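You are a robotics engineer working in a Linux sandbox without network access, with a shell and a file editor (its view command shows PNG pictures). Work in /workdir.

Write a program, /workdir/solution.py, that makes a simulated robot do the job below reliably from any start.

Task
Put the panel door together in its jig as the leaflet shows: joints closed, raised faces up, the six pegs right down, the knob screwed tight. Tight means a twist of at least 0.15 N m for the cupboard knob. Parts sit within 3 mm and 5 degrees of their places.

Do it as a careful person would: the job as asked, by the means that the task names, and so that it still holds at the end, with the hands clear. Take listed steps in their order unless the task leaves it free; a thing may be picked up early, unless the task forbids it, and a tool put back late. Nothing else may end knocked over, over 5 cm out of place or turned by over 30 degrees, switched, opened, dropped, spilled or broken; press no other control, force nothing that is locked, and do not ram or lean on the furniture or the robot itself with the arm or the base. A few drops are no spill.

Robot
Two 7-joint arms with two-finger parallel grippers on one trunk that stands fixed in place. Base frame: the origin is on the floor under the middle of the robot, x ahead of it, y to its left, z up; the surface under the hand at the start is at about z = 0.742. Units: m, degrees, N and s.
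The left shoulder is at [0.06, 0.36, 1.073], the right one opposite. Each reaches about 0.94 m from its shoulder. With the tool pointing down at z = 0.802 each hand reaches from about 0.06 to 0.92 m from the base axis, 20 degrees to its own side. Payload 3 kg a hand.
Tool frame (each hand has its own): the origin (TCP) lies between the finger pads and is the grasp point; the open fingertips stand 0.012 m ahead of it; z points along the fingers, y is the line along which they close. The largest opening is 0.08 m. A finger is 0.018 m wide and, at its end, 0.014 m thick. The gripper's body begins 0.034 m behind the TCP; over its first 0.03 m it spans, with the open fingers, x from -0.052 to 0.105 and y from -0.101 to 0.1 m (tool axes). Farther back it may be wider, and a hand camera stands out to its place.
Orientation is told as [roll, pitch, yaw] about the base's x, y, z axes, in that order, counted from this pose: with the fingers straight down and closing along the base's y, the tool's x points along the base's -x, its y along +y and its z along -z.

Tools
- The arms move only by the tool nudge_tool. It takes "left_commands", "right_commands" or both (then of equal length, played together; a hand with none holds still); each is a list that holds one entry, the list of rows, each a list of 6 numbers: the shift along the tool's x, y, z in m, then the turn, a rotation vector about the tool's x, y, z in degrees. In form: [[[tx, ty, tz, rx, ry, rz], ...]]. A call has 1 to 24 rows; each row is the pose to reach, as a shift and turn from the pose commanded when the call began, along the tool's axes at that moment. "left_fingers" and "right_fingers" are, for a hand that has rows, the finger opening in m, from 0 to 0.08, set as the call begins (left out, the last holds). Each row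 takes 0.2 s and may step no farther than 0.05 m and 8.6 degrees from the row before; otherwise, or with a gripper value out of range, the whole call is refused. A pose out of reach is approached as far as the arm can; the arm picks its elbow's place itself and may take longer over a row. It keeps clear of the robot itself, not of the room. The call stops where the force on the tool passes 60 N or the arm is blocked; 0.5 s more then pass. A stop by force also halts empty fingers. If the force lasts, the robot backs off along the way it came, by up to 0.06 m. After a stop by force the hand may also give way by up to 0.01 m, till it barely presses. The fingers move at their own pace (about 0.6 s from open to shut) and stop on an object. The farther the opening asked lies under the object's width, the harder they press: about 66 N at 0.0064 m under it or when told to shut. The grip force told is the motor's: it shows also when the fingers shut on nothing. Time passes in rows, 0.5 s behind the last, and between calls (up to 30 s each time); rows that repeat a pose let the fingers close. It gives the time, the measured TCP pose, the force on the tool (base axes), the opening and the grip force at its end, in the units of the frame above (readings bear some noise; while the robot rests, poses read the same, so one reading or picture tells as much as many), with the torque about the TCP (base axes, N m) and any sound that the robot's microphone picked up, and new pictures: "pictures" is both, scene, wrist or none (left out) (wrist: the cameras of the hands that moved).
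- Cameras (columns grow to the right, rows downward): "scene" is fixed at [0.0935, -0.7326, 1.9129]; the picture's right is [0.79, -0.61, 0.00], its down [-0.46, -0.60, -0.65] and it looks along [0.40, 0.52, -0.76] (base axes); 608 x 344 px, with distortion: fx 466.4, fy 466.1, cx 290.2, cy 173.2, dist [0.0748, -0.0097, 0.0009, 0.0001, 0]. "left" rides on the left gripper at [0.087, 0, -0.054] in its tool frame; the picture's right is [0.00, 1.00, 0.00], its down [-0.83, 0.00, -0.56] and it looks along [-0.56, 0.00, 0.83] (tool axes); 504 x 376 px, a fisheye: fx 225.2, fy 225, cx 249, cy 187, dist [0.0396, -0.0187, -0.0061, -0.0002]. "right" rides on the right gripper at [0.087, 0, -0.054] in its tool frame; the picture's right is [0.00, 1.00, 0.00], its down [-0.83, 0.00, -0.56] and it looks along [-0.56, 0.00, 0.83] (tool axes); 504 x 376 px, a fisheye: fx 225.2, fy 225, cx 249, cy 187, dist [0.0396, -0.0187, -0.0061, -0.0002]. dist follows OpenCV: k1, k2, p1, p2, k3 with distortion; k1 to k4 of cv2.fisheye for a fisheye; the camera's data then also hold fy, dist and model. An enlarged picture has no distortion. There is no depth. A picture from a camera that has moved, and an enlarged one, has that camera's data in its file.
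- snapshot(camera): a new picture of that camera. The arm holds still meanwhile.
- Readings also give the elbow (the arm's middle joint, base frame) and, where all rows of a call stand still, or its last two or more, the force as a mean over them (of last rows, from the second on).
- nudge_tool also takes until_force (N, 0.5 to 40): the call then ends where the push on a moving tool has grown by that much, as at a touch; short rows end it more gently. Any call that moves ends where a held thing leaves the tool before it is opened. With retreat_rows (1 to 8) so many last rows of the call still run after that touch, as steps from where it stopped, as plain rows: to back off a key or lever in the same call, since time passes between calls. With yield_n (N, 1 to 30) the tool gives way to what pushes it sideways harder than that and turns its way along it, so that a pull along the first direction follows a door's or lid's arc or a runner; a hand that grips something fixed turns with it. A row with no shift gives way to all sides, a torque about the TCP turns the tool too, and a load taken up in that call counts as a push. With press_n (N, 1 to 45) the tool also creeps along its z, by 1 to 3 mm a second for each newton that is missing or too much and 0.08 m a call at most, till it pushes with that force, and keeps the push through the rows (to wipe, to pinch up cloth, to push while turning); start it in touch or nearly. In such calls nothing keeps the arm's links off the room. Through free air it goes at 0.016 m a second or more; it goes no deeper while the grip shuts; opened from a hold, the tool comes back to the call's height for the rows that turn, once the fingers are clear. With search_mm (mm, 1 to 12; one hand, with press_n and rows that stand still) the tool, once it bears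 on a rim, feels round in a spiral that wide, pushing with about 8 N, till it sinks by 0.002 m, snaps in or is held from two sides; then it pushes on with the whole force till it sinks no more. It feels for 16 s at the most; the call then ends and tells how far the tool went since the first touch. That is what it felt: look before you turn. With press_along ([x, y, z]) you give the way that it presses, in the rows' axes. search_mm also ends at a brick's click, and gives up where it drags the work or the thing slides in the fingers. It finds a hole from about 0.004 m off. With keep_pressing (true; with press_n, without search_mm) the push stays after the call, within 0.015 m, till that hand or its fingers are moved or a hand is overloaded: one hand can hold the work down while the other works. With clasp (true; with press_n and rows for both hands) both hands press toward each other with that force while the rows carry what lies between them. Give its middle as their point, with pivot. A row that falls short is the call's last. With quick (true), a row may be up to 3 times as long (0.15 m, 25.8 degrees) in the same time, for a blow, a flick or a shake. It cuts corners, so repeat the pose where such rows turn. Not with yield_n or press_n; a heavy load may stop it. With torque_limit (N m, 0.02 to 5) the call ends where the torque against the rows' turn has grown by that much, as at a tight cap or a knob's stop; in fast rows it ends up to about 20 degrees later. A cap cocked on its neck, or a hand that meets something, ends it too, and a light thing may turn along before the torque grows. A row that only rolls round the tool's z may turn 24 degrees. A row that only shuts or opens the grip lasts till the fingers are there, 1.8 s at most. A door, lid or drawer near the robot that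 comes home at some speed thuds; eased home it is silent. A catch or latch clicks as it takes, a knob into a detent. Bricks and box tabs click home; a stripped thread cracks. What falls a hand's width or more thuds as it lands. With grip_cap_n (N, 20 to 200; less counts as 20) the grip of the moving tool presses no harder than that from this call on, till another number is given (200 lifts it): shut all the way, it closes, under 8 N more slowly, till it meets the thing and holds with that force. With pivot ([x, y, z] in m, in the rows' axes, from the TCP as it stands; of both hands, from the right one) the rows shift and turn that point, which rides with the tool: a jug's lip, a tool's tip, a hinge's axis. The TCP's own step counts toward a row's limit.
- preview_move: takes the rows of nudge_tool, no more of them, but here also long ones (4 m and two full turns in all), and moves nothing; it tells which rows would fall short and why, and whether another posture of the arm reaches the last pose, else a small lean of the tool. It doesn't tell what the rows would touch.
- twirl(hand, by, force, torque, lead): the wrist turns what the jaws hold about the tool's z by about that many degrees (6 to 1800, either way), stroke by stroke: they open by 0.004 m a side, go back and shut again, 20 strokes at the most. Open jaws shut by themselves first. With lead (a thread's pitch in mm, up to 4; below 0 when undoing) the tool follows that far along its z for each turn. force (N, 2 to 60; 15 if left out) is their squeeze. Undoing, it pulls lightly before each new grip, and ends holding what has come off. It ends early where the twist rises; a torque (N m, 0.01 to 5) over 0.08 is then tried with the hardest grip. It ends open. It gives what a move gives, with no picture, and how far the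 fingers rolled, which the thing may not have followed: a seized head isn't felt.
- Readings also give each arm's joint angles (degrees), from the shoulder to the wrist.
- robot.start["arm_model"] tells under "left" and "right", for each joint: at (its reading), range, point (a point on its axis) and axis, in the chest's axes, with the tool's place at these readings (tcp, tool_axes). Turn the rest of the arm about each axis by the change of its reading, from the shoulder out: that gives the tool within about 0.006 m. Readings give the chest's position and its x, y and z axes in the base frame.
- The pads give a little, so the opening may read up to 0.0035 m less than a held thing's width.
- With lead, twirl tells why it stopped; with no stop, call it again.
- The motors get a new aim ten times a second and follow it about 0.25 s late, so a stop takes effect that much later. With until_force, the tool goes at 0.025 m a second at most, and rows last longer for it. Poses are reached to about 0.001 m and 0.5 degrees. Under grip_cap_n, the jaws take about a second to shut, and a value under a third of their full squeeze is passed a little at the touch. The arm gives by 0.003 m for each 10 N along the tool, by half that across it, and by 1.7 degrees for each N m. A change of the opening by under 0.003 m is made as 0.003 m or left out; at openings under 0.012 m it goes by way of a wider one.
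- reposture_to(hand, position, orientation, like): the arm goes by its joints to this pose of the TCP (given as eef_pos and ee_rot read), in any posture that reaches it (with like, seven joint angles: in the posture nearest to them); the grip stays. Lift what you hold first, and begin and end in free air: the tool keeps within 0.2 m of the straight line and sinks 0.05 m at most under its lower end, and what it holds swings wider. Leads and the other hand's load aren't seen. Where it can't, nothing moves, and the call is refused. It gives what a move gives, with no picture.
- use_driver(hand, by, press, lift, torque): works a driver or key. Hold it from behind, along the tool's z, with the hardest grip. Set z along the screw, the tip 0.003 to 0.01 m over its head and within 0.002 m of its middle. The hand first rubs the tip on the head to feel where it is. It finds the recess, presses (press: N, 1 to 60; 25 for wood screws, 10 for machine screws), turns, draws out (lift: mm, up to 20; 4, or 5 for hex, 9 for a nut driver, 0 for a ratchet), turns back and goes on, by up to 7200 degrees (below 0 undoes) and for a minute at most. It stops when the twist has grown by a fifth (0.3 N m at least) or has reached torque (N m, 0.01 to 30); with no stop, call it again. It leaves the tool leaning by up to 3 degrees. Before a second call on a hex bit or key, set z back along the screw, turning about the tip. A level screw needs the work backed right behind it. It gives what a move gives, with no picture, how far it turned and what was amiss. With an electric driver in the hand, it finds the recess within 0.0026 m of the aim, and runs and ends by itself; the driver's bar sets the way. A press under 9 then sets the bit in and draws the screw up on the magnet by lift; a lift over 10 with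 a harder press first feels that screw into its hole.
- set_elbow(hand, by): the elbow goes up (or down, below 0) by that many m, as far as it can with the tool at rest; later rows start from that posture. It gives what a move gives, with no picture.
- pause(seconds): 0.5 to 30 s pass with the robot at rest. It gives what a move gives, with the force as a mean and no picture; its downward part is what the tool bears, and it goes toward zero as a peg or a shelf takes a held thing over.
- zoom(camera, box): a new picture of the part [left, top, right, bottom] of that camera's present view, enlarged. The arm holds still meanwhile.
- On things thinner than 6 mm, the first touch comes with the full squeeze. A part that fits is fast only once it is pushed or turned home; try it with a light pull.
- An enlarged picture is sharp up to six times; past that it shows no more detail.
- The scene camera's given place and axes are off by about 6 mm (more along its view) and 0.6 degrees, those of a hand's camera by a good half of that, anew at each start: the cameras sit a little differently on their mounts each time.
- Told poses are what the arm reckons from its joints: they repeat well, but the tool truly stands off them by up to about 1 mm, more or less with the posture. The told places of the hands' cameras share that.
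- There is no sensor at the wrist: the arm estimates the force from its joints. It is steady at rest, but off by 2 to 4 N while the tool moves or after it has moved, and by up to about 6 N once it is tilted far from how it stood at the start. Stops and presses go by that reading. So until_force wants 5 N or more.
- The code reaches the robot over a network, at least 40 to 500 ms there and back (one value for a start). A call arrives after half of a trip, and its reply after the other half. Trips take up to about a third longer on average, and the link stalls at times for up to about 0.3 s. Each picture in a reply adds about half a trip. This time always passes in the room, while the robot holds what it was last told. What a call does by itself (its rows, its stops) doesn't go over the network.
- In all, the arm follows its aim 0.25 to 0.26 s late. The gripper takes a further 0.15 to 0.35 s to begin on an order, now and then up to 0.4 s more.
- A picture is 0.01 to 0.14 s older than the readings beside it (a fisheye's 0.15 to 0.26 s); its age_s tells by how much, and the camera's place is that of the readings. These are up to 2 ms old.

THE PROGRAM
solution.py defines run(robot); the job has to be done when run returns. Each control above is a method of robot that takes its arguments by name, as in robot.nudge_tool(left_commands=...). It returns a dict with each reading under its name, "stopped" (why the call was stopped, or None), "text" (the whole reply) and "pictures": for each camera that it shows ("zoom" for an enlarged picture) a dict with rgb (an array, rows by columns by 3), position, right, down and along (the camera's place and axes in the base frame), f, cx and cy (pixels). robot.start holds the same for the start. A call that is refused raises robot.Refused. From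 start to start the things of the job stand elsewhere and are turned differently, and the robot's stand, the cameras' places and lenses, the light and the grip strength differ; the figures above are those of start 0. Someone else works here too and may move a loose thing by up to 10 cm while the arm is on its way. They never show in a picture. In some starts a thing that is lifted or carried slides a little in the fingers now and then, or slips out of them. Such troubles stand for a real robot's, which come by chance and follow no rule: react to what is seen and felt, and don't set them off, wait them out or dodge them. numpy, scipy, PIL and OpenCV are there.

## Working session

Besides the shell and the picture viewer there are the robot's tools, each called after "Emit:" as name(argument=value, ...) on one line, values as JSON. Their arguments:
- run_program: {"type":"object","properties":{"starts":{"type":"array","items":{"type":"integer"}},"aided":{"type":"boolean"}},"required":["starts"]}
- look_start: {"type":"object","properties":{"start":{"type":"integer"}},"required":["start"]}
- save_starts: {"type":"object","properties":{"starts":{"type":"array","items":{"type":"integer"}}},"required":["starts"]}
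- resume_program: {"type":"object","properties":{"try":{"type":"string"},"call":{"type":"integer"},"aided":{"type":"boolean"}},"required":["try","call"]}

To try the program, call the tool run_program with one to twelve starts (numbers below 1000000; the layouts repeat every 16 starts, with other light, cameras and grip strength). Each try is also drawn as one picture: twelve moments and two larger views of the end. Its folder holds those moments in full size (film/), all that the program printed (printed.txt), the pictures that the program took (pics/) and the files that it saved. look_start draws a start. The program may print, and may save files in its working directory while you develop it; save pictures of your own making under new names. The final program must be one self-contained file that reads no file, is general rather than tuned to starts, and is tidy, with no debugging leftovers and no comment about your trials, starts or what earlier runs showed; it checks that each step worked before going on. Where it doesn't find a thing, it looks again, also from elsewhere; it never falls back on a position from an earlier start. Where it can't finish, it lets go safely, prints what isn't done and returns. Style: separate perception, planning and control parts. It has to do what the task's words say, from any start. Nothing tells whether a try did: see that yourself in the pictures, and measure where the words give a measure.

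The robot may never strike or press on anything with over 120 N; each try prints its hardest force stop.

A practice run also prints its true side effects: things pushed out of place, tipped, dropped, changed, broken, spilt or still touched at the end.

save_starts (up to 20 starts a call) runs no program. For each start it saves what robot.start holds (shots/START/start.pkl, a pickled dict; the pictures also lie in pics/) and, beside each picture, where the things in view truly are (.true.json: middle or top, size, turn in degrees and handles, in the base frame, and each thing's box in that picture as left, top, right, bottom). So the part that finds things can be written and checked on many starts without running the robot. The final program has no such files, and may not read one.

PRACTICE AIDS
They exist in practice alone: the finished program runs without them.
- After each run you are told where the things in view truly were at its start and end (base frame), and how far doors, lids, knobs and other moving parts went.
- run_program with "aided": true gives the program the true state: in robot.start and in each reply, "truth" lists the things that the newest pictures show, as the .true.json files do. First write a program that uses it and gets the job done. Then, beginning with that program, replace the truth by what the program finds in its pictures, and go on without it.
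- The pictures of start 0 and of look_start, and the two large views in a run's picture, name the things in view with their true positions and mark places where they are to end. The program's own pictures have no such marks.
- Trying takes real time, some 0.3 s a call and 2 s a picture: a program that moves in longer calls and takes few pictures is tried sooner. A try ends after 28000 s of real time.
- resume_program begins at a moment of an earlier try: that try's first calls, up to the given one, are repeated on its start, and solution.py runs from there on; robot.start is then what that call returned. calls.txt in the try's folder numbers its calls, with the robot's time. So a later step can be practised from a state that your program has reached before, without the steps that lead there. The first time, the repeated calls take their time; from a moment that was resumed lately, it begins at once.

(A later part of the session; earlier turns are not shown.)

```bash
cd /workdir && wc -l src/*.py && cat src/g_job.py
```

```text
  388 src/a_model.py
  179 src/b_fit.py
  272 src/c_find.py
  160 src/d_bench.py
  376 src/e_plan.py
  210 src/f_control.py
  474 src/g_job.py
 2059 total
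# ======================================================================================
# The job
# ======================================================================================

ROUGH_BOARD_LEVEL = 0.754
PEG_STARTED = 8 * MM
TIGHT = 0.24
MOST_ACTIONS = 30
MOST_SETBACKS = 8
ORBIT = ((-70, 32, 0), (0, 48, 18), (0, 8, -17), (70, 32, 0), (140, 32, 0))


class Scout:
    """Moves the cameras about to find the jig and the parts."""

    def __init__(self, hands):
        self.hands = hands

    def take_stock(self):
        hands = self.hands
        bench = hands.bench = Bench(self.seek_jig())
        orbits = [view for arm in list(hands.arms) for view in self.calibrate(arm)]
        views = self.survey()
        if bench.refit_jig(views) < LIKELY:
            raise Setback("the hinge stile cannot be made out")
        bench.loose = find_flat_parts(views, bench.jig, [s for s in bench.missing() if s not in TURNED], bench.scene())
        for arm in hands.arms:
            bench.refine_camera(arm.camera, views + orbits)
        bench.refit_jig(views)
        bench.find_leaflet(views)
        bench.loose = []
        bench.find_missing(views)
        return bench

    def seek_jig(self):
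        for x, y in itertools.product((0.75, 0.6, 0.85), (0.1, 0.3, -0.1, -0.3)):
            point = np.array([x, y, ROUGH_BOARD_LEVEL])
            jig = find_jig(self.hands.look_at(point, 0.36, 0.25, 20, self.hands.nearest_first(point)), ROUGH_BOARD_LEVEL)
            if jig:
                return jig
        raise Unfinished("the jig with the hinge stile is nowhere to be seen")

    def orbit(self, arm, thing):
        bearing, room = arm.reach.bearing(thing.middle), self.hands.room
        poses = [viewpoint(arm.lens, thing.middle, 0.2, bearing - arm.reach.sign * yaw, slant, lean) for yaw, slant, lean in ORBIT]
        return [pose for pose in poses if arm.reach.strain(pose) < 3 and room.fits(pose, WIDEST_OPENING, 20 * MM)]

    def calibrate(self, arm):
        """Calibrates the arm's camera on a part that lies flat on the board, and gives the views."""
        jig = self.hands.bench.jig
        for y in (280, 100, 380, 200, 0):
            views = self.hands.look_at(jig.at(-150, y * arm.reach.sign)[:3, 3], 0.3, 0.2, arms=[arm])
            parts = [part for part in find_plain_parts(views, jig.level, RAILS + PANELS + MUNTINS)
                     if jig.board.distance(part.cloud).max() < 40 * MM and len(self.orbit(arm, part)) == len(ORBIT)]
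            if parts:
                target = max(parts, key=lambda part: part.score + part.shape.radius - 0.3 * abs(part.middle[1] - arm.pose[1, 3]))
                views = [self.hands.go(arm.reach, pose).look(target.middle, 0.1) for pose in self.orbit(arm, target)]
                if calibrate(arm.camera, target, [enlarged for _, enlarged in views]) > SURE:
                    return sum(views, [])
                arm.camera.correction = np.zeros(6)
        raise Setback(f"the {arm.side} camera cannot be calibrated")

    def survey(self, shift=0):
        """Views of the whole board and its surroundings."""
        views = []
        for arm in list(self.hands.arms):
            stations = [(-215, 80), (-215, 260), (-215, 440), (-15, 440), (-15, 260), (-15, 80)]
            for x, y in stations:
                point = self.hands.bench.jig.at(x + shift, (y + shift) * arm.reach.sign)[:3, 3]
                views += self.hands.look_at(point, 0.27, 0.15, arms=[arm])
        return views

    def look_round(self, point):
        jig, views = self.hands.bench.jig, []
        point = np.array([*point[:2], jig.level])
        for x, y in ((-60, 70), (50, 50), (50, -50), (-60, -70)):
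            station = point + (x * jig.inward + y * jig.leftward) * MM
            views += self.hands.look_at(station, 0.24, 0.14, arms=self.hands.nearest_first(point))
        return views

    def find_again(self, points):
        """Looks for the missing parts round these points, and then all over the board."""
        bench = self.hands.bench
        searches = [(self.look_round, point) for point in points] + [(self.survey, shift) for shift in (30, -30)]
        for search, where in searches:
            if bench.missing():
                views = search(where)
                bench.check(views)
                bench.find_missing(views)

    def find_groove(self, rail):
        for side in (90, -90, 60, -60, 120, -120):
            if not rail.sides_known:
                views = self.hands.look_at(rail.middle, 0.2, 0.09, 45, yaws=[heading(rail.pose[:3, 0]) + side])
                if views:
                    self.confirm(rail, views)
                    self.hands.bench.find_groove(rail, views)
        if not rail.sides_known:
            raise Setback("the groove of an end rail cannot be made out")

    def confirm(self, thing, views):
        """Makes sure that the thing and all else in the views lie where they are thought to."""
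        bench = self.hands.bench
        gone = bench.check(views, thing)
        if not bench.refit(thing, views):
            bench.loose.remove(thing)
            gone.append(thing)
        if gone:
            self.find_again([lost.middle for lost in gone])
            raise Setback(f"the {gone[-1].shape.name} was not where it had been")


class Handler:
    """Takes, carries, sets down and pushes single things."""

    def __init__(self, hands, scout):
        self.hands, self.scout, self.bench = hands, scout, hands.bench

    def arrange(self, thing, goal, grasps=None):
        """Plans the thing's transfer to the goal, shifting it or its neighbours first if need be."""
        for _ in range(4):
            task = self.bench, self.hands.reaches, thing
            transfer = plan_transfer(*task, [goal], grasps)
            if transfer:
                return transfer
            relay = not hemmed_in(*task) and plan_relay(*task, goal, grasps)
            if relay:
                self.move(relay)
            else:
                self.make_room(thing)
        raise Setback(f"the {thing.shape.name} cannot be brought to its place", thing)

    def make_room(self, thing):
        task = self.bench, self.hands.reaches, thing
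        if transfer := plan_clearing(*task):
            self.move(transfer)
        elif shove := plan_shove(*task):
            self.push(shove)
        else:
            raise Setback(f"the {thing.shape.name} cannot be got at", thing)

    def park(self, thing):
        transfer = plan_parking(self.bench, self.hands.reaches, thing)
        if transfer:
            self.move(transfer)
        else:
            self.make_room(thing)

    def move(self, transfer):
        thing = transfer.thing
        self.grip(transfer)
        self.set_down(transfer)
        if thing.tilt > 1 and thing.shape not in TURNED:
            self.bench.loose.remove(thing)
            self.scout.find_again([thing.middle])

    def straddle(self, transfer):
        """Looks at the thing once more and lowers the open fingers round it; gives the tool's pose."""
        thing = transfer.thing
        arm = self.hands.go(transfer.reach, shifted(thing.pose @ transfer.grasp.pose, UP * HOVER), transfer.opening)
        self.scout.confirm(thing, arm.look(thing.middle, thing.shape.radius + 15 * MM))
        tool = thing.pose @ transfer.grasp.pose
        arm.glide(backed_off(tool, 25 * MM if thing.shape in TURNED else 40 * MM))
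        if arm.feel(tool) and arm.short_of(tool) > 3 * MM:
            self.bench.failed_holds.append(tool)
            raise Setback(f"the fingers met something beside the {thing.shape.name}", thing)
        return tool

    def grip(self, transfer):
        thing, tool, arm = transfer.thing, self.straddle(transfer), self.hands.arm
        arm.set_fingers(0.0)
        if not -4.5 * MM < arm.opening - transfer.grasp.width < 2.5 * MM:
            self.bench.failed_holds.append(tool)
            arm.set_fingers(transfer.opening)
            raise Setback(f"the fingers did not close on the {thing.shape.name}", thing)
        self.bench.loose.remove(thing)
        arm.load, arm.hold = Thing(thing.shape, inverse(transfer.grasp.pose)), Hold(tool, arm.opening, transfer.opening)

    def bring(self, transfer, height):
        """Carries the load to this height over its goal and looks how it hangs; gives the views."""
        self.hands.arm.step(UP * 25 * MM)
        arm = self.hands.go(transfer.reach, shifted(transfer.goal @ transfer.grasp.pose, UP * height))
        held = Thing(arm.load.shape, arm.pose @ arm.load.pose)
        views = arm.look(held.middle - UP * 10 * MM, held.shape.radius + 25 * MM)
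        arm.load.pose = inverse(arm.pose) @ refit_in_hand(held, arm.pose, views, self.bench.scene()).pose
        return views

    def set_down(self, transfer):
        self.bring(transfer, 27 * MM)
        arm = self.hands.arm
        tool = transfer.goal @ inverse(arm.load.pose)
        arm.glide(shifted(tool, UP * 20 * MM))
        if arm.feel(shifted(tool, -UP * MM)) and arm.above(tool) > 9 * MM and transfer.thing.shape is PEG:
            arm.search_down(8, 4)
        if arm.above(tool) > 9 * MM:
            raise Setback(f"the {transfer.thing.shape.name} met something as it was set down")
        self.let_go(transfer.thing, transfer.goal)

    def let_go(self, thing, pose):
        arm = self.hands.arm
        arm.load, thing.pose = None, pose
        self.bench.loose.append(thing)
        arm.set_fingers(arm.hold.opening)
        arm.glide(backed_off(arm.aim, 30 * MM if thing.shape in TURNED else 50 * MM))

    def put_back(self):
        """Returns what the hand holds to where it was taken from."""
        arm = self.hands.arm
        self.hands.travel(arm, shifted(arm.hold.tool, UP * 35 * MM))
        arm.feel(arm.hold.tool)
        self.let_go(Thing(arm.load.shape, None), arm.pose @ arm.load.pose)

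    def push(self, push, overrun=0.0):
        """Pushes no harder than the loose board bears, in a few goes if the thing is stiff."""
        behind, end = (shifted(push.start, push.direction * distance) for distance in (-RUN_UP, push.length + overrun))
        arm = self.hands.go(push.reach, shifted(behind, UP * 45 * MM), push.opening)
        arm.glide(shifted(behind, UP * 25 * MM))
        if arm.feel(behind) and arm.above(behind) > 3 * MM:
            raise Setback(f"the fingers met something behind the {push.thing.shape.name}", push.thing)
        for force in (7, 8, 9):
            if not arm.feel(end, force) or arm.short_of(end) < overrun + MM:
                break
        travelled = (arm.pose - push.start)[:3, 3] @ push.direction
        push.thing.pose = shifted(push.thing.pose, push.direction * np.clip(travelled, 0, push.length))
        arm.step(-push.direction * 6 * MM)
        arm.step(UP * 50 * MM)

    def recover(self, setback):
        """Frees the hand, takes it out of the way, and looks for what is in doubt."""
        arm = self.hands.arm
        spots = [arm.pose[:3, 3]]
        if setback.doubtful in self.bench.loose:
            self.bench.loose.remove(setback.doubtful)
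            spots = [setback.doubtful.middle]
        self.hands.withdraw()
        if arm.load:
            self.put_back()
            spots += [thing.middle for thing in self.bench.check(self.scout.look_round(spots[0]))]
        self.scout.find_again(spots)


class Fitter:
    """Puts the door together, one place at a time, going by what is known of the bench."""

    def __init__(self, handler):
        self.handler = handler
        self.hands, self.scout, self.bench = handler.hands, handler.scout, handler.bench
        self.line_ups = Counter()

    @property
    def jig(self):
        return self.bench.jig

    def advance(self):
        """Does the next thing that brings one of the open places nearer to being filled."""
        places = self.bench.open_places()
        pairs = [(place, thing) for place in places for thing in self.bench.loose if thing.shape is place.shape]
        if not pairs:
            raise Setback(f"no {places[0].shape.name} is in sight")
        place, thing = min(pairs, key=lambda pair: self.effort(*pair))
        if in_the_way := things_in_the_way(self.bench, place, thing):
            self.handler.park(in_the_way[0])
        elif place.shape is PEG:
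            (self.press_peg if self.started(thing, place) else self.start_peg)(thing, place)
        elif place.shape is KNOB:
            (self.tighten_knob if self.started(thing, place) else self.start_knob)(thing, place)
        elif thing.toppled:
            self.handler.park(thing)
        elif not thing.sides_known:
            self.scout.find_groove(thing)
        else:
            (self.push_home if self.lined_up(thing, place) else self.line_up)(thing, place)

    def effort(self, place, thing):
        distance = np.linalg.norm(thing.middle - self.jig.at(place.start or place.x, place.y)[:3, 3])
        if thing.shape is PEG:
            return distance + thing.toppled + 2 * PLACES.index(place)
        return distance + len(things_in_the_way(self.bench, place, thing))

    def record(self, thing, place):
        self.bench.loose.remove(thing)
        self.bench.fitted[place] = thing

    # ---------------------------------------------------------------- the flat parts

    def lane(self, place):
        """The y at which a flat part has to be slid in, going by the parts that take it."""
        if place.shape in RAILS:
            return place.y
        rails = [rail for rail in RAIL_PLACES if place.shape is KNOB_STILE or abs(rail.y - place.y) < 90]
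        return place.y + np.mean([self.rail_end(self.bench.fitted[rail]) - rail.y for rail in rails])

    def rail_end(self, rail):
        ends = self.jig.local(apply(rail.pose, np.array([[-70, 0, 0], [70, 0, 0]]) * MM))
        return ends[ends[:, 0].argmin(), 1]

    def offset(self, thing, place):
        """How many millimetres a flat part is from its place along and across its lane, and how it is turned."""
        x, y, _ = self.jig.local(thing.pose[:3, 3])
        yaw = heading(thing.pose[:3, 0]) - heading(self.jig.inward) - place.yaw
        return x - place.x, y - self.lane(place), wrapped(2 * yaw) / 2 if thing.shape.reversible else wrapped(yaw)

    def lined_up(self, thing, place):
        along, across, yaw = self.offset(thing, place)
        flat = thing.tilt < 1 and thing.pose[2, 3] < self.jig.level + 2 * MM
        slack = min(1 + 0.4 * self.line_ups[place], 2.6)
        return flat and along > place.start - place.x - 6 and max(abs(across), abs(yaw)) < slack

    def inspect(self, thing, place):
        views = self.hands.look_at(self.jig.at(-85, 0.7 * place.y)[:3, 3], 0.25, 0.16)
        self.bench.follow_board(views)
        for rail in RAIL_PLACES:
            if rail in self.bench.fitted:
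                self.bench.refit(self.bench.fitted[rail], views)
        self.scout.confirm(thing, views)

    def line_up(self, thing, place):
        """Sets the part down at the start of its lane; one that is stuck in the lane is drawn back first."""
        transfer = self.handler.arrange(thing, self.jig.at(place.start, self.lane(place), yaw=place.yaw))
        self.handler.grip(transfer)
        along, across, _ = self.offset(thing, place)
        entered = place.x + along - place.start
        if self.line_ups[place] and abs(across) < 6 and entered > 3:
            self.hands.arm.feel(shifted(self.hands.arm.aim, -self.jig.inward * entered * MM), 2 * TOUCH)
        self.handler.set_down(transfer)
        self.line_ups[place] += 1
        self.inspect(thing, place)

    def push_home(self, thing, place):
        length = max(-self.offset(thing, place)[0], 0) * MM
        push = plan_push(self.bench, self.hands.reaches, thing, self.jig.inward, length, pusher_opening(thing.shape))
        if push is None:
            raise Setback(f"there is no room to push the {thing.shape.name}", thing)
        self.handler.push(push, 2.5 * MM)
        self.inspect(thing, place)
        along, across, yaw = self.offset(thing, place)
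        widest_gap = -along + abs(yaw) * DEG * thing.shape.size[1] / MM / 2
        if widest_gap > 1.6 or along > 2.9 or max(abs(across), abs(yaw)) > 2.9:
            raise Setback(f"the {thing.shape.name} did not go home")
        self.record(thing, place)

    # ---------------------------------------------------------------- the pegs and the knob

    def stile_of(self, place):
        return self.bench.hinge if place.x > 0 else self.bench.fitted[STILE_PLACE]

    def seat(self, place):
        """The place of a peg or knob, as it lies on its stile."""
        origin = HINGE_POSE[0, 3] / MM if place.x > 0 else STILE_PLACE.x
        return self.stile_of(place).pose @ frame(np.array([place.x - origin, place.y, place.z]) * MM)

    def started(self, thing, place):
        return thing.tilt < 15 and np.linalg.norm((thing.pose - self.seat(place))[:2, 3]) < 5 * MM

    def offer(self, thing, place, started, height, grasps=None):
        """Holds the thing at this height over its seat; gives the tool's pose with the thing in that seat."""
        transfer = self.handler.arrange(thing, shifted(self.seat(place), UP * started), grasps)
        self.handler.grip(transfer)
        views = self.handler.bring(transfer, height - started + 15 * MM)
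        arm = self.hands.arm
        self.bench.refit(self.stile_of(place), views, Thing(thing.shape, arm.pose @ arm.load.pose))
        tool = frame(self.seat(place)[:3, 3], transfer.goal[:3, :3]) @ inverse(arm.load.pose)
        arm.glide(shifted(tool, UP * height))
        return tool

    def start_peg(self, peg, place):
        tool, arm = self.offer(peg, place, PEG_STARTED, 26 * MM), self.hands.arm
        if arm.feel(shifted(tool, UP * PEG_STARTED)) and arm.above(tool) > 14 * MM:
            arm.search_down(10, 4)
        if arm.above(tool) > 14 * MM:
            raise Setback("a peg did not find its hole")
        self.handler.let_go(peg, shifted(self.seat(place), UP * PEG_STARTED))

    def press_peg(self, peg, place):
        """Presses the peg right down with the fingertips, which also tells how high it stands."""
        plan = plan_press(self.bench, self.hands.reaches, peg, self.seat(place), self.hands.arm.pose)
        if plan is None:
            raise Setback("there is no room to press a peg")
        reach, down = plan
        arm = self.hands.go(reach, shifted(down, UP * 25 * MM))
        arm.set_fingers(0.0)
        if not arm.feel(shifted(down, -UP * 7 * MM)):
            raise Setback("a peg is not in its hole", peg)
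        for force in (20, 42):
            if arm.above(down) > 0.7 * MM:
                arm.press_down(force)
        proud = arm.above(down)
        peg.pose = shifted(self.seat(place), UP * max(proud, 0))
        arm.step(UP * 25 * MM)
        if proud > 2.2 * MM:
            self.handler.park(peg)
            raise Setback("a peg does not go right down")
        self.record(peg, place)

    def start_knob(self, knob, place):
        tool = self.offer(knob, place, THREAD_LENGTH, 16 * MM, list(upright_grasps(KNOB, [0])))
        arm = self.hands.arm
        arm.feel(tool)
        touched = arm.above(tool)
        arm.search_down(8, 4)
        if arm.above(tool) > max(THREAD_LENGTH + 2 * MM, touched - 1.7 * MM):
            raise Setback("the knob did not find its screw")
        arm.load = None
        arm.screw(720, THREAD_PITCH, TIGHT)
        self.handler.let_go(knob, shifted(self.seat(place), UP * (THREAD_LENGTH - 2 * THREAD_PITCH)))
        self.knob_height(knob, place)

    def knob_height(self, knob, place):
        views = self.hands.look_at(knob.middle, 0.2, 0.1, 50)
        self.bench.refit(self.stile_of(place), views)
        height = self.bench.refit_height(knob, self.seat(place), views)
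        if height is None:
            raise Setback("the knob is not on its screw", knob)
        return height

    def tighten_knob(self, knob, place):
        hold = plan_transfer(self.bench, self.hands.reaches, knob, [knob.pose], list(upright_grasps(KNOB, [0])))
        if hold is None:
            raise Setback("there is no room to turn the knob")
        tool, arm = self.handler.straddle(hold), self.hands.arm
        arm.feel(shifted(tool, UP * (self.seat(place) - knob.pose)[2, 3]))
        stop = arm.screw(1800, THREAD_PITCH, TIGHT)
        arm.set_fingers(hold.opening)
        arm.step(UP * 40 * MM)
        if self.knob_height(knob, place) < 2 * MM and stop:
            self.record(knob, place)


def persist(action, done, recover):
    """Repeats the action till it is done, recovering from setbacks."""
    setbacks, pending = [], None
    for _ in range(MOST_ACTIONS):
        try:
            if pending:
                recover(pending)
                pending = None
            action()
        except Setback as setback:
            pending = setback
            setbacks.append(setback)
        if done():
            return
        if len(setbacks) == MOST_SETBACKS:
            break
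    raise Unfinished(setbacks[-1] if setbacks else "no headway is being made")


def assemble(hands):
    scout = Scout(hands)
    persist(scout.take_stock, lambda: hands.bench and hands.bench.loose, lambda setback: hands.withdraw())
    handler = Handler(hands, scout)
    fitter = Fitter(handler)
    try:
        for count in range(len(PLACES)):
            persist(fitter.advance, lambda: len(hands.bench.fitted) > count, handler.recover)
    finally:
        if hands.arm.load:
            hands.withdraw()
            handler.put_back()


def run(robot):
    hands = Hands(robot)
    try:
        assemble(hands)
        print("The door is together.")
    except (Unfinished, Setback) as reason:
        left = Counter(place.shape.name for place in PLACES if not hands.bench or place not in hands.bench.fitted)
        print(f"Stopped because {reason}. Not fitted: " + ", ".join(f"{count} x {name}" for name, count in left.items()))
    try:
        hands.withdraw()
        hands.rest(hands.arm)
    except Setback as reason:
        print(f"The hands may not be clear: {reason}.")
```

```bash
cd /workdir && cat src/a_model.py
```

```text
"""Assembles a four-panel door in its jig with a two-armed robot.

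The file has five parts: geometry and the model of the kit, perception, planning,
control, and the job itself. Lengths are metres, except in the tables of the kit's and the
hand's sizes, which are millimetres.
"""
import itertools
from collections import Counter, namedtuple

import cv2
import numpy as np
from scipy.spatial.transform import Rotation

# ======================================================================================
# Geometry
# ======================================================================================

MM = 0.001
DEG = np.pi / 180
UP = np.array([0.0, 0.0, 1.0])


def frame(position=(0, 0, 0), rotation=None):
    pose = np.eye(4)
    pose[:3, 3] = position
    if rotation is not None:
        pose[:3, :3] = rotation
    return pose


def turn(vector):
    """Rotation matrix of a rotation vector in radians."""
    return cv2.Rodrigues(np.asarray(vector, float))[0]


def turn_vector(rotation):
    return Rotation.from_matrix(rotation).as_rotvec()


def yawed(degrees):
    return turn(UP * degrees * DEG)


def inverse(pose):
    return frame(-pose[:3, :3].T @ pose[:3, 3], pose[:3, :3].T)


def apply(pose, points):
    return np.asarray(points, float) @ pose[:3, :3].T + pose[:3, 3]


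def shifted(pose, offset):
    return frame(pose[:3, 3] + offset, pose[:3, :3])


def turned_about(pose, point, vector):
    rotation = turn(vector)
    return frame(point + rotation @ (pose[:3, 3] - point), rotation @ pose[:3, :3])


def unit(vector):
    return vector / (np.linalg.norm(vector, axis=-1, keepdims=True) + 1e-12)


def heading(vector):
    return np.arctan2(vector[1], vector[0]) / DEG


def wrapped(degrees):
    return (degrees + 180) % 360 - 180


def angle_between(a, b):
    return np.arccos(np.clip(a @ b, -1, 1)) / DEG


def ramp(value, low, high):
    return np.clip((value - low) / (high - low), 0, 1)


def square_to(vector, axis):
    """The direction of that part of the vector which is at right angles to the axis."""
    return unit(vector - (vector @ axis) * axis)


def swing(a, b):
    """Rotation vector of the shortest turn from direction a to direction b."""
    return unit(np.cross(a, b)) * angle_between(a, b) * DEG


def as_boxes(rows):
    """Rows of (x0, x1, y0, y1, z0, z1) in millimetres as an array [box, axis, low/high]."""
    return np.array(rows, float).reshape(-1, 3, 2) * MM


def surface_points(boxes, spacing):
    clouds = []
    for box in boxes:
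        axes = [np.linspace(lo, hi, 1 + int(np.ceil((hi - lo) / spacing))) for lo, hi in box]
        grid = np.stack(np.meshgrid(*axes), -1).reshape(-1, 3)
        clouds.append(grid[((grid == box[:, 0]) | (grid == box[:, 1])).any(1)])
    return np.concatenate(clouds)


def box_distance(boxes, points):
    """Signed distance of each point to the nearest of the boxes."""
    gap = np.maximum(boxes[None, :, :, 0] - points[:, None], points[:, None] - boxes[None, :, :, 1])
    return (np.linalg.norm(np.maximum(gap, 0), axis=2) + np.minimum(gap.max(2), 0)).min(1)


# ======================================================================================
# The kit
#
# The jig's frame has its origin on the board under the middle of the hinge stile's slotted
# face; x runs into that stile, y to the left and z up. A part's own frame has its origin
# under its middle, and the jig's axes once the part is in its place.
# ======================================================================================

def line(a, b):
    return np.array([a, b], float)


def rectangle(x, y, z):
    corners = [(-x, -y, z), (x, -y, z), (x, y, z), (-x, y, z)]
    return [line(corners[i - 1], corners[i]) for i in range(4)]


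def circle(x, y, z, radius):
    angles = np.linspace(0, 2 * np.pi, 13)
    radius /= np.cos(np.pi / 12)
    return np.stack([x + radius * np.cos(angles), y + radius * np.sin(angles), np.full(13, z)], 1)


class Shape:
    """A flat-faced part: boxes for its bulk, edges that always show, and fainter ones."""

    def __init__(self, name, boxes, outline=(), detail=(), reversible=False):
        self.name = name
        self.boxes = as_boxes(boxes)
        self.reversible = reversible
        low, high = self.boxes[:, :, 0].min(0), self.boxes[:, :, 1].max(0)
        self.middle, self.size, self.height = (low + high) / 2, high - low, high[2]
        self.along, self.across = np.eye(3)[[0, 1] if self.size[0] > self.size[1] else [1, 0]]
        self.cloud = surface_points(self.boxes, 8 * MM if len(outline) else 1.0)
        self.radius = np.linalg.norm(self.cloud - self.middle, axis=1).max()
        samples = []
        for number, edge in enumerate([*outline, *detail]):
            for a, b in zip(edge[:-1], edge[1:]):
                count = max(1, int(np.linalg.norm(b - a) ** 0.7 / 1.5))
                samples += [[*(a + (b - a) * (k + 0.5) / count) * MM, *unit(b - a), number] for k in range(count)]
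        self.samples = np.array(samples).reshape(-1, 7)
        self.outline_count = len(outline)

    def edges_from(self, eye):
        """Points, tangents and edge numbers of the edges that show from this point of view."""
        shown = self.samples[~self.hides(self.samples[:, :3], eye, -0.3 * MM)]
        return shown[:, :3], shown[:, 3:6], shown[:, 6].astype(int)

    def hides(self, points, eye, margin):
        ray = (eye - points)[:, None] + 1e-12
        low = (self.boxes[None, :, :, 0] - margin - points[:, None]) / ray
        high = (self.boxes[None, :, :, 1] + margin - points[:, None]) / ray
        enters, leaves = np.minimum(low, high).max(2), np.maximum(low, high).min(2)
        return (np.maximum(enters, 0.005) < np.minimum(leaves, 1)).any(1)


class RoundShape(Shape):
    """A turned part, given by its profile of (radius, height) from the foot up."""

    def __init__(self, name, boxes, profile):
        super().__init__(name, boxes)
        self.profile = np.array(profile, float) * MM
        self.outline_count = 8
        angles = np.arange(12) * np.pi / 6
        heights = np.union1d(self.profile[:, 1], np.linspace(0, self.height, 8))
        self.cloud = np.array([[r * np.cos(a), r * np.sin(a), z]
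                               for z, r in zip(heights, self.radius_at(heights)) for a in angles])

    def radius_at(self, height):
        return np.interp(height, self.profile[:, 1], self.profile[:, 0], left=0, right=0)

    def edges_from(self, eye):
        profile = np.vstack([[0, 0], self.profile, [0, self.height]])
        along = unit(np.diff(profile, axis=0))
        normals = np.stack([along[:, 1], -along[:, 0]], 1)
        distance, bearing = np.hypot(eye[0], eye[1]) + 1e-9, np.arctan2(eye[1], eye[0])
        found = []
        for a, b, (nr, nz), (tr, tz) in zip(profile[:-1], profile[1:], normals, along):
            cosine = (nr * a[0] + nz * (a[1] - eye[2])) / (nr * distance + 1e-12)
            if abs(cosine) < 1:
                count = max(1, int(np.linalg.norm(b - a) / (2.5 * MM)))
                for k, side in itertools.product(range(count), (-1, 1)):
                    (r, z), phi = a + (b - a) * (k + 0.5) / count, bearing + side * np.arccos(cosine)
                    found.append([r * np.cos(phi), r * np.sin(phi), z, tr * np.cos(phi), tr * np.sin(phi), tz])
        for (r, z), below, above in zip(profile[1:-1], normals[:-1], normals[1:]):
            if below[0] * above[1] > below[1] * above[0]:
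                phis = np.linspace(0, 2 * np.pi, int(np.pi * r / MM), endpoint=False)
                sight = np.stack([distance * np.cos(phis - bearing) - r, np.full(len(phis), eye[2] - z)], 1)
                for phi in phis[(sight @ below) * (sight @ above) < 0]:
                    found.append([r * np.cos(phi), r * np.sin(phi), z, -np.sin(phi), np.cos(phi), 0])
        found = np.array(found).reshape(-1, 6)
        found = found[~self.hides(found[:, :3], eye, -0.3 * MM)]
        across = unit(np.cross(eye - self.middle, UP))
        offset = found[:, :3] - self.middle
        quarter = 2 * (offset @ across > 0) + (offset @ np.cross(across, eye - self.middle) > 0)
        return found[:, :3], found[:, 3:], quarter + 4 * (found[:, 5] == 0)

    def hides(self, points, eye, margin):
        ray = unit(eye - points)
        nearest = np.maximum(((self.middle - points) * ray).sum(1), 0)
        steps = np.maximum(nearest[:, None] + np.linspace(-self.radius, self.radius, 17), 1.5 * MM)
        path = points[:, None] + steps[..., None] * ray[:, None]
        radius = self.radius_at(path[..., 2])
        return ((radius > 0) & (np.hypot(path[..., 0], path[..., 1]) < radius + margin)).any(1)


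RAIL_Y = (130, 20, -130)
HOLE_DEPTH = 16
RAIL_LENGTH = 116
STUD = (-2, -45)
THREAD_LENGTH = 6.7 * MM
THREAD_PITCH = 1 * MM


def stile_shape(name, side):
    """A stile whose slot opens toward side (1 or -1) along x."""
    holes = [circle(side * (18 - HOLE_DEPTH), y, 20, 5.05) for y in RAIL_Y]
    slot = [line((side * 18, -140, z), (side * 18, 140, z)) for z in (7, 13)]
    boxes = [(-18, 18, -158, 158, 0, 20)]
    if side > 0:
        boxes.append((STUD[0] - 3, STUD[0] + 3, STUD[1] - 3, STUD[1] + 3, 20, 30))
    return Shape(name, boxes, rectangle(18, 158, 20) + holes, slot + rectangle(18, 158, 0))


def rail_shape(name, half_width, grooves):
    half, tenon = RAIL_LENGTH / 2, half_width - 7
    outline = rectangle(half, half_width, 20)
    for end in (-1, 1):
        outline += [circle(end * (half + HOLE_DEPTH), 0, 12.5, 5.5),
                    line((end * 86, 2 - tenon, 11.5), (end * 86, tenon - 2, 11.5))]
        outline += [line((end * 60, y, 12.5), (end * 83, y, 12.5)) for y in (-tenon, tenon)]
    detail = [line((-half, side * half_width, z), (half, side * half_width, z)) for side in grooves for z in (7, 13)]
    boxes = [(-half, half, -half_width, half_width, 0, 20), (-86, 86, -tenon, tenon, 7.5, 11.5)]
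    return Shape(name, boxes, outline, detail + rectangle(half, half_width, 0), len(grooves) == 2)


def panel_shape(name, half_length):
    boxes = [(-27.5, 27.5, -half_length, half_length, 7.5, 11.5),
             (-20.5, 20.5, 7 - half_length, half_length - 7, 0, 7.5),
             (-13, 13, 15 - half_length, half_length - 15, 11.5, 18)]
    detail = rectangle(20.5, half_length - 7, 12.3) + rectangle(13, half_length - 15, 18)
    return Shape(name, boxes, rectangle(27.5, half_length, 11.5), detail, True)


def muntin_shape(name, half_length):
    body = half_length - 6
    tips = [line((-4, y, 11.5), (4, y, 11.5)) for y in (-half_length, half_length)]
    grooves = [line((x, -body, z), (x, body, z)) for x in (-14, 14) for z in (7, 13)]
    boxes = [(-14, 14, -body, body, 0, 19.5), (-7, 7, -half_length, half_length, 7.5, 11.5)]
    return Shape(name, boxes, rectangle(14, body, 19.5) + tips, grooves + rectangle(14, body, 0), True)


HINGE_STILE = stile_shape("hinge stile", -1)
KNOB_STILE = stile_shape("knob stile", 1)
LOCK_RAIL = rail_shape("lock rail", 22, (-1, 1))
END_RAIL = rail_shape("end rail", 18, (-1,))
SHORT_PANEL = panel_shape("short panel", 40.5)
LONG_PANEL = panel_shape("long panel", 60.5)
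SHORT_MUNTIN = muntin_shape("short muntin", 40.5)
LONG_MUNTIN = muntin_shape("long muntin", 60.5)
PEG = RoundShape("peg", [(-5, 5, -5, 5, 0, 40)], [(3, 0), (4.8, 5), (4.8, 40)])
KNOB = RoundShape("knob", [(-14, 14, -9, 9, 0, 30), (-9, 9, -14, 14, 0, 30)],
                  [(9, 0), (9, 3.5), (7, 7), (7, 13), (14, 15.5), (14, 24), (12.5, 26), (8, 28.5), (2, 30)])

STILES = (HINGE_STILE, KNOB_STILE)
RAILS = (END_RAIL, LOCK_RAIL)
PANELS = (SHORT_PANEL, LONG_PANEL)
MUNTINS = (SHORT_MUNTIN, LONG_MUNTIN)
TURNED = (PEG, KNOB)

BOARD = Shape("board", [(-282, 56, -440, 440, -12, 0)])
TABLE = Shape("table", [(-320, 500, -620, 620, -80, -12)])
FENCE = Shape("fence", [(36, 52, -176, 176, 0, 17), (2, 36, -176, -158, 0, 17), (2, 36, 158, 176, 0, 17)])
HOLDER = Shape("peg holder", [(-47, 27, 244, 362, 0, 16)])
HOLDER_HOLES = [(x, y, 2) for x in (-31, 11) for y in (261, 303, 345)]
LEAFLET = Shape("leaflet", [(0, 100, -210, 210, 0, 310)], [line((0, y, 12), (0, y, 280)) for y in (-210, 210)])
LEAFLET_BOUNDS = Shape("room for the leaflet", [(-8, 100, -300, 300, 0, 320)])
HINGE_POSE = frame([18 * MM, 0, 0])
LEAFLET_POSE = frame(np.array([76, 0, -12]) * MM, turn([0, 30 * DEG, 0]))


class Thing:
    """A shape at a pose in the base frame."""

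    def __init__(self, shape, pose):
        self.shape = shape
        self.pose = pose
        self.score = 0.0
        self.sides_known = shape is not END_RAIL

    @property
    def middle(self):
        return apply(self.pose, self.shape.middle)

    @property
    def tilt(self):
        return angle_between(self.pose[:3, 2], UP)

    @property
    def toppled(self):
        return self.tilt > 50

    @property
    def cloud(self):
        return apply(self.pose, self.shape.cloud)

    def distance(self, points):
        return box_distance(self.shape.boxes, apply(inverse(self.pose), points))


class Jig:
    """The board and all that is fixed on and around it. Its own coordinates are millimetres."""

    def __init__(self, pose):
        self.pose = pose
        self.level = pose[2, 3]
        self.inward, self.leftward = pose[:3, 0], pose[:3, 1]
        self.board, self.table, self.holder = Thing(BOARD, pose), Thing(TABLE, pose), Thing(HOLDER, pose)
        self.fixtures = [Thing(FENCE, pose), self.holder]

    def at(self, x, y, z=0.0, yaw=0.0):
        return self.pose @ frame(np.array([x, y, z]) * MM, yawed(yaw))

    def local(self, points):
        return apply(inverse(self.pose), points) / MM

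    def ground(self, point):
        """The height at which a small thing rests here."""
        x, y, _ = self.local(point) * MM
        for shape, height in ((HOLDER, HOLDER_HOLES[0][2] * MM), (BOARD, 0.0)):
            if (np.abs([x, y] - shape.middle[:2]) < shape.size[:2] / 2).all():
                return self.level + height
        return self.level + TABLE.height

    def open_ground(self, points):
        """Whether a loose thing can lie at these points: on the table and not under the leaflet."""
        x, y, _ = np.moveaxis(self.local(points), -1, 0)
        return (x > -300) & (np.abs(y) < 580) & (x < np.where(np.abs(y) < 160, 70, 220))


# Where a part belongs in the jig and, for a flat one, the x from which it is slid home.
Place = namedtuple("Place", "shape x y z yaw start", defaults=(0, 0, None))

RAIL_PLACES = [Place(END_RAIL, -58, RAIL_Y[0], start=-90), Place(LOCK_RAIL, -58, RAIL_Y[1], start=-90),
               Place(END_RAIL, -58, RAIL_Y[2], yaw=180, start=-90)]
STILE_PLACE = Place(KNOB_STILE, -134, 0, start=-166)
KNOB_PLACE = Place(KNOB, STILE_PLACE.x + STUD[0], STUD[1], z=20)
LEAFLET_STEPS = [
    RAIL_PLACES,
    [Place(SHORT_PANEL, -22, 77, start=-175), Place(LONG_PANEL, -22, -57, start=-175)],
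    [Place(SHORT_MUNTIN, -58, 77, start=-162), Place(LONG_MUNTIN, -58, -57, start=-162)],
    [Place(SHORT_PANEL, -94, 77, start=-175), Place(LONG_PANEL, -94, -57, start=-175)],
    [STILE_PLACE],
    [Place(PEG, x, y) for x in (HOLE_DEPTH, -RAIL_LENGTH - HOLE_DEPTH) for y in RAIL_Y[::-1]],
    [KNOB_PLACE],
]
PLACES = sum(LEAFLET_STEPS, [])


# ======================================================================================
# The hand, in its tool frame
# ======================================================================================

POINTING_DOWN = np.diag([-1.0, 1.0, -1.0])
FINGERTIP = 12 * MM
FINGER_HALF_WIDTH = 9 * MM
WIDEST_OPENING = 80 * MM
HAND_BODY = Shape("hand", [(-24, 24, -103, 103, -130, -40), (-53, -24, -19, 19, -95, -46),
                           (24, 108, -18, 18, -110, -36), (-60, 60, -60, 60, -270, -130)])


def fingers_shape(opening):
    half = opening / MM / 2
    right = [(-9, 9, half, half + 14.5, -8, 12), (-10, 10, half + 6, half + 21, -18, -8),
             (-11, 11, half + 6, half + 28, -42, -18)]
    return Shape("fingers", right + [(x0, x1, -y1, -y0, z0, z1) for x0, x1, y0, y1, z0, z1 in right])
```

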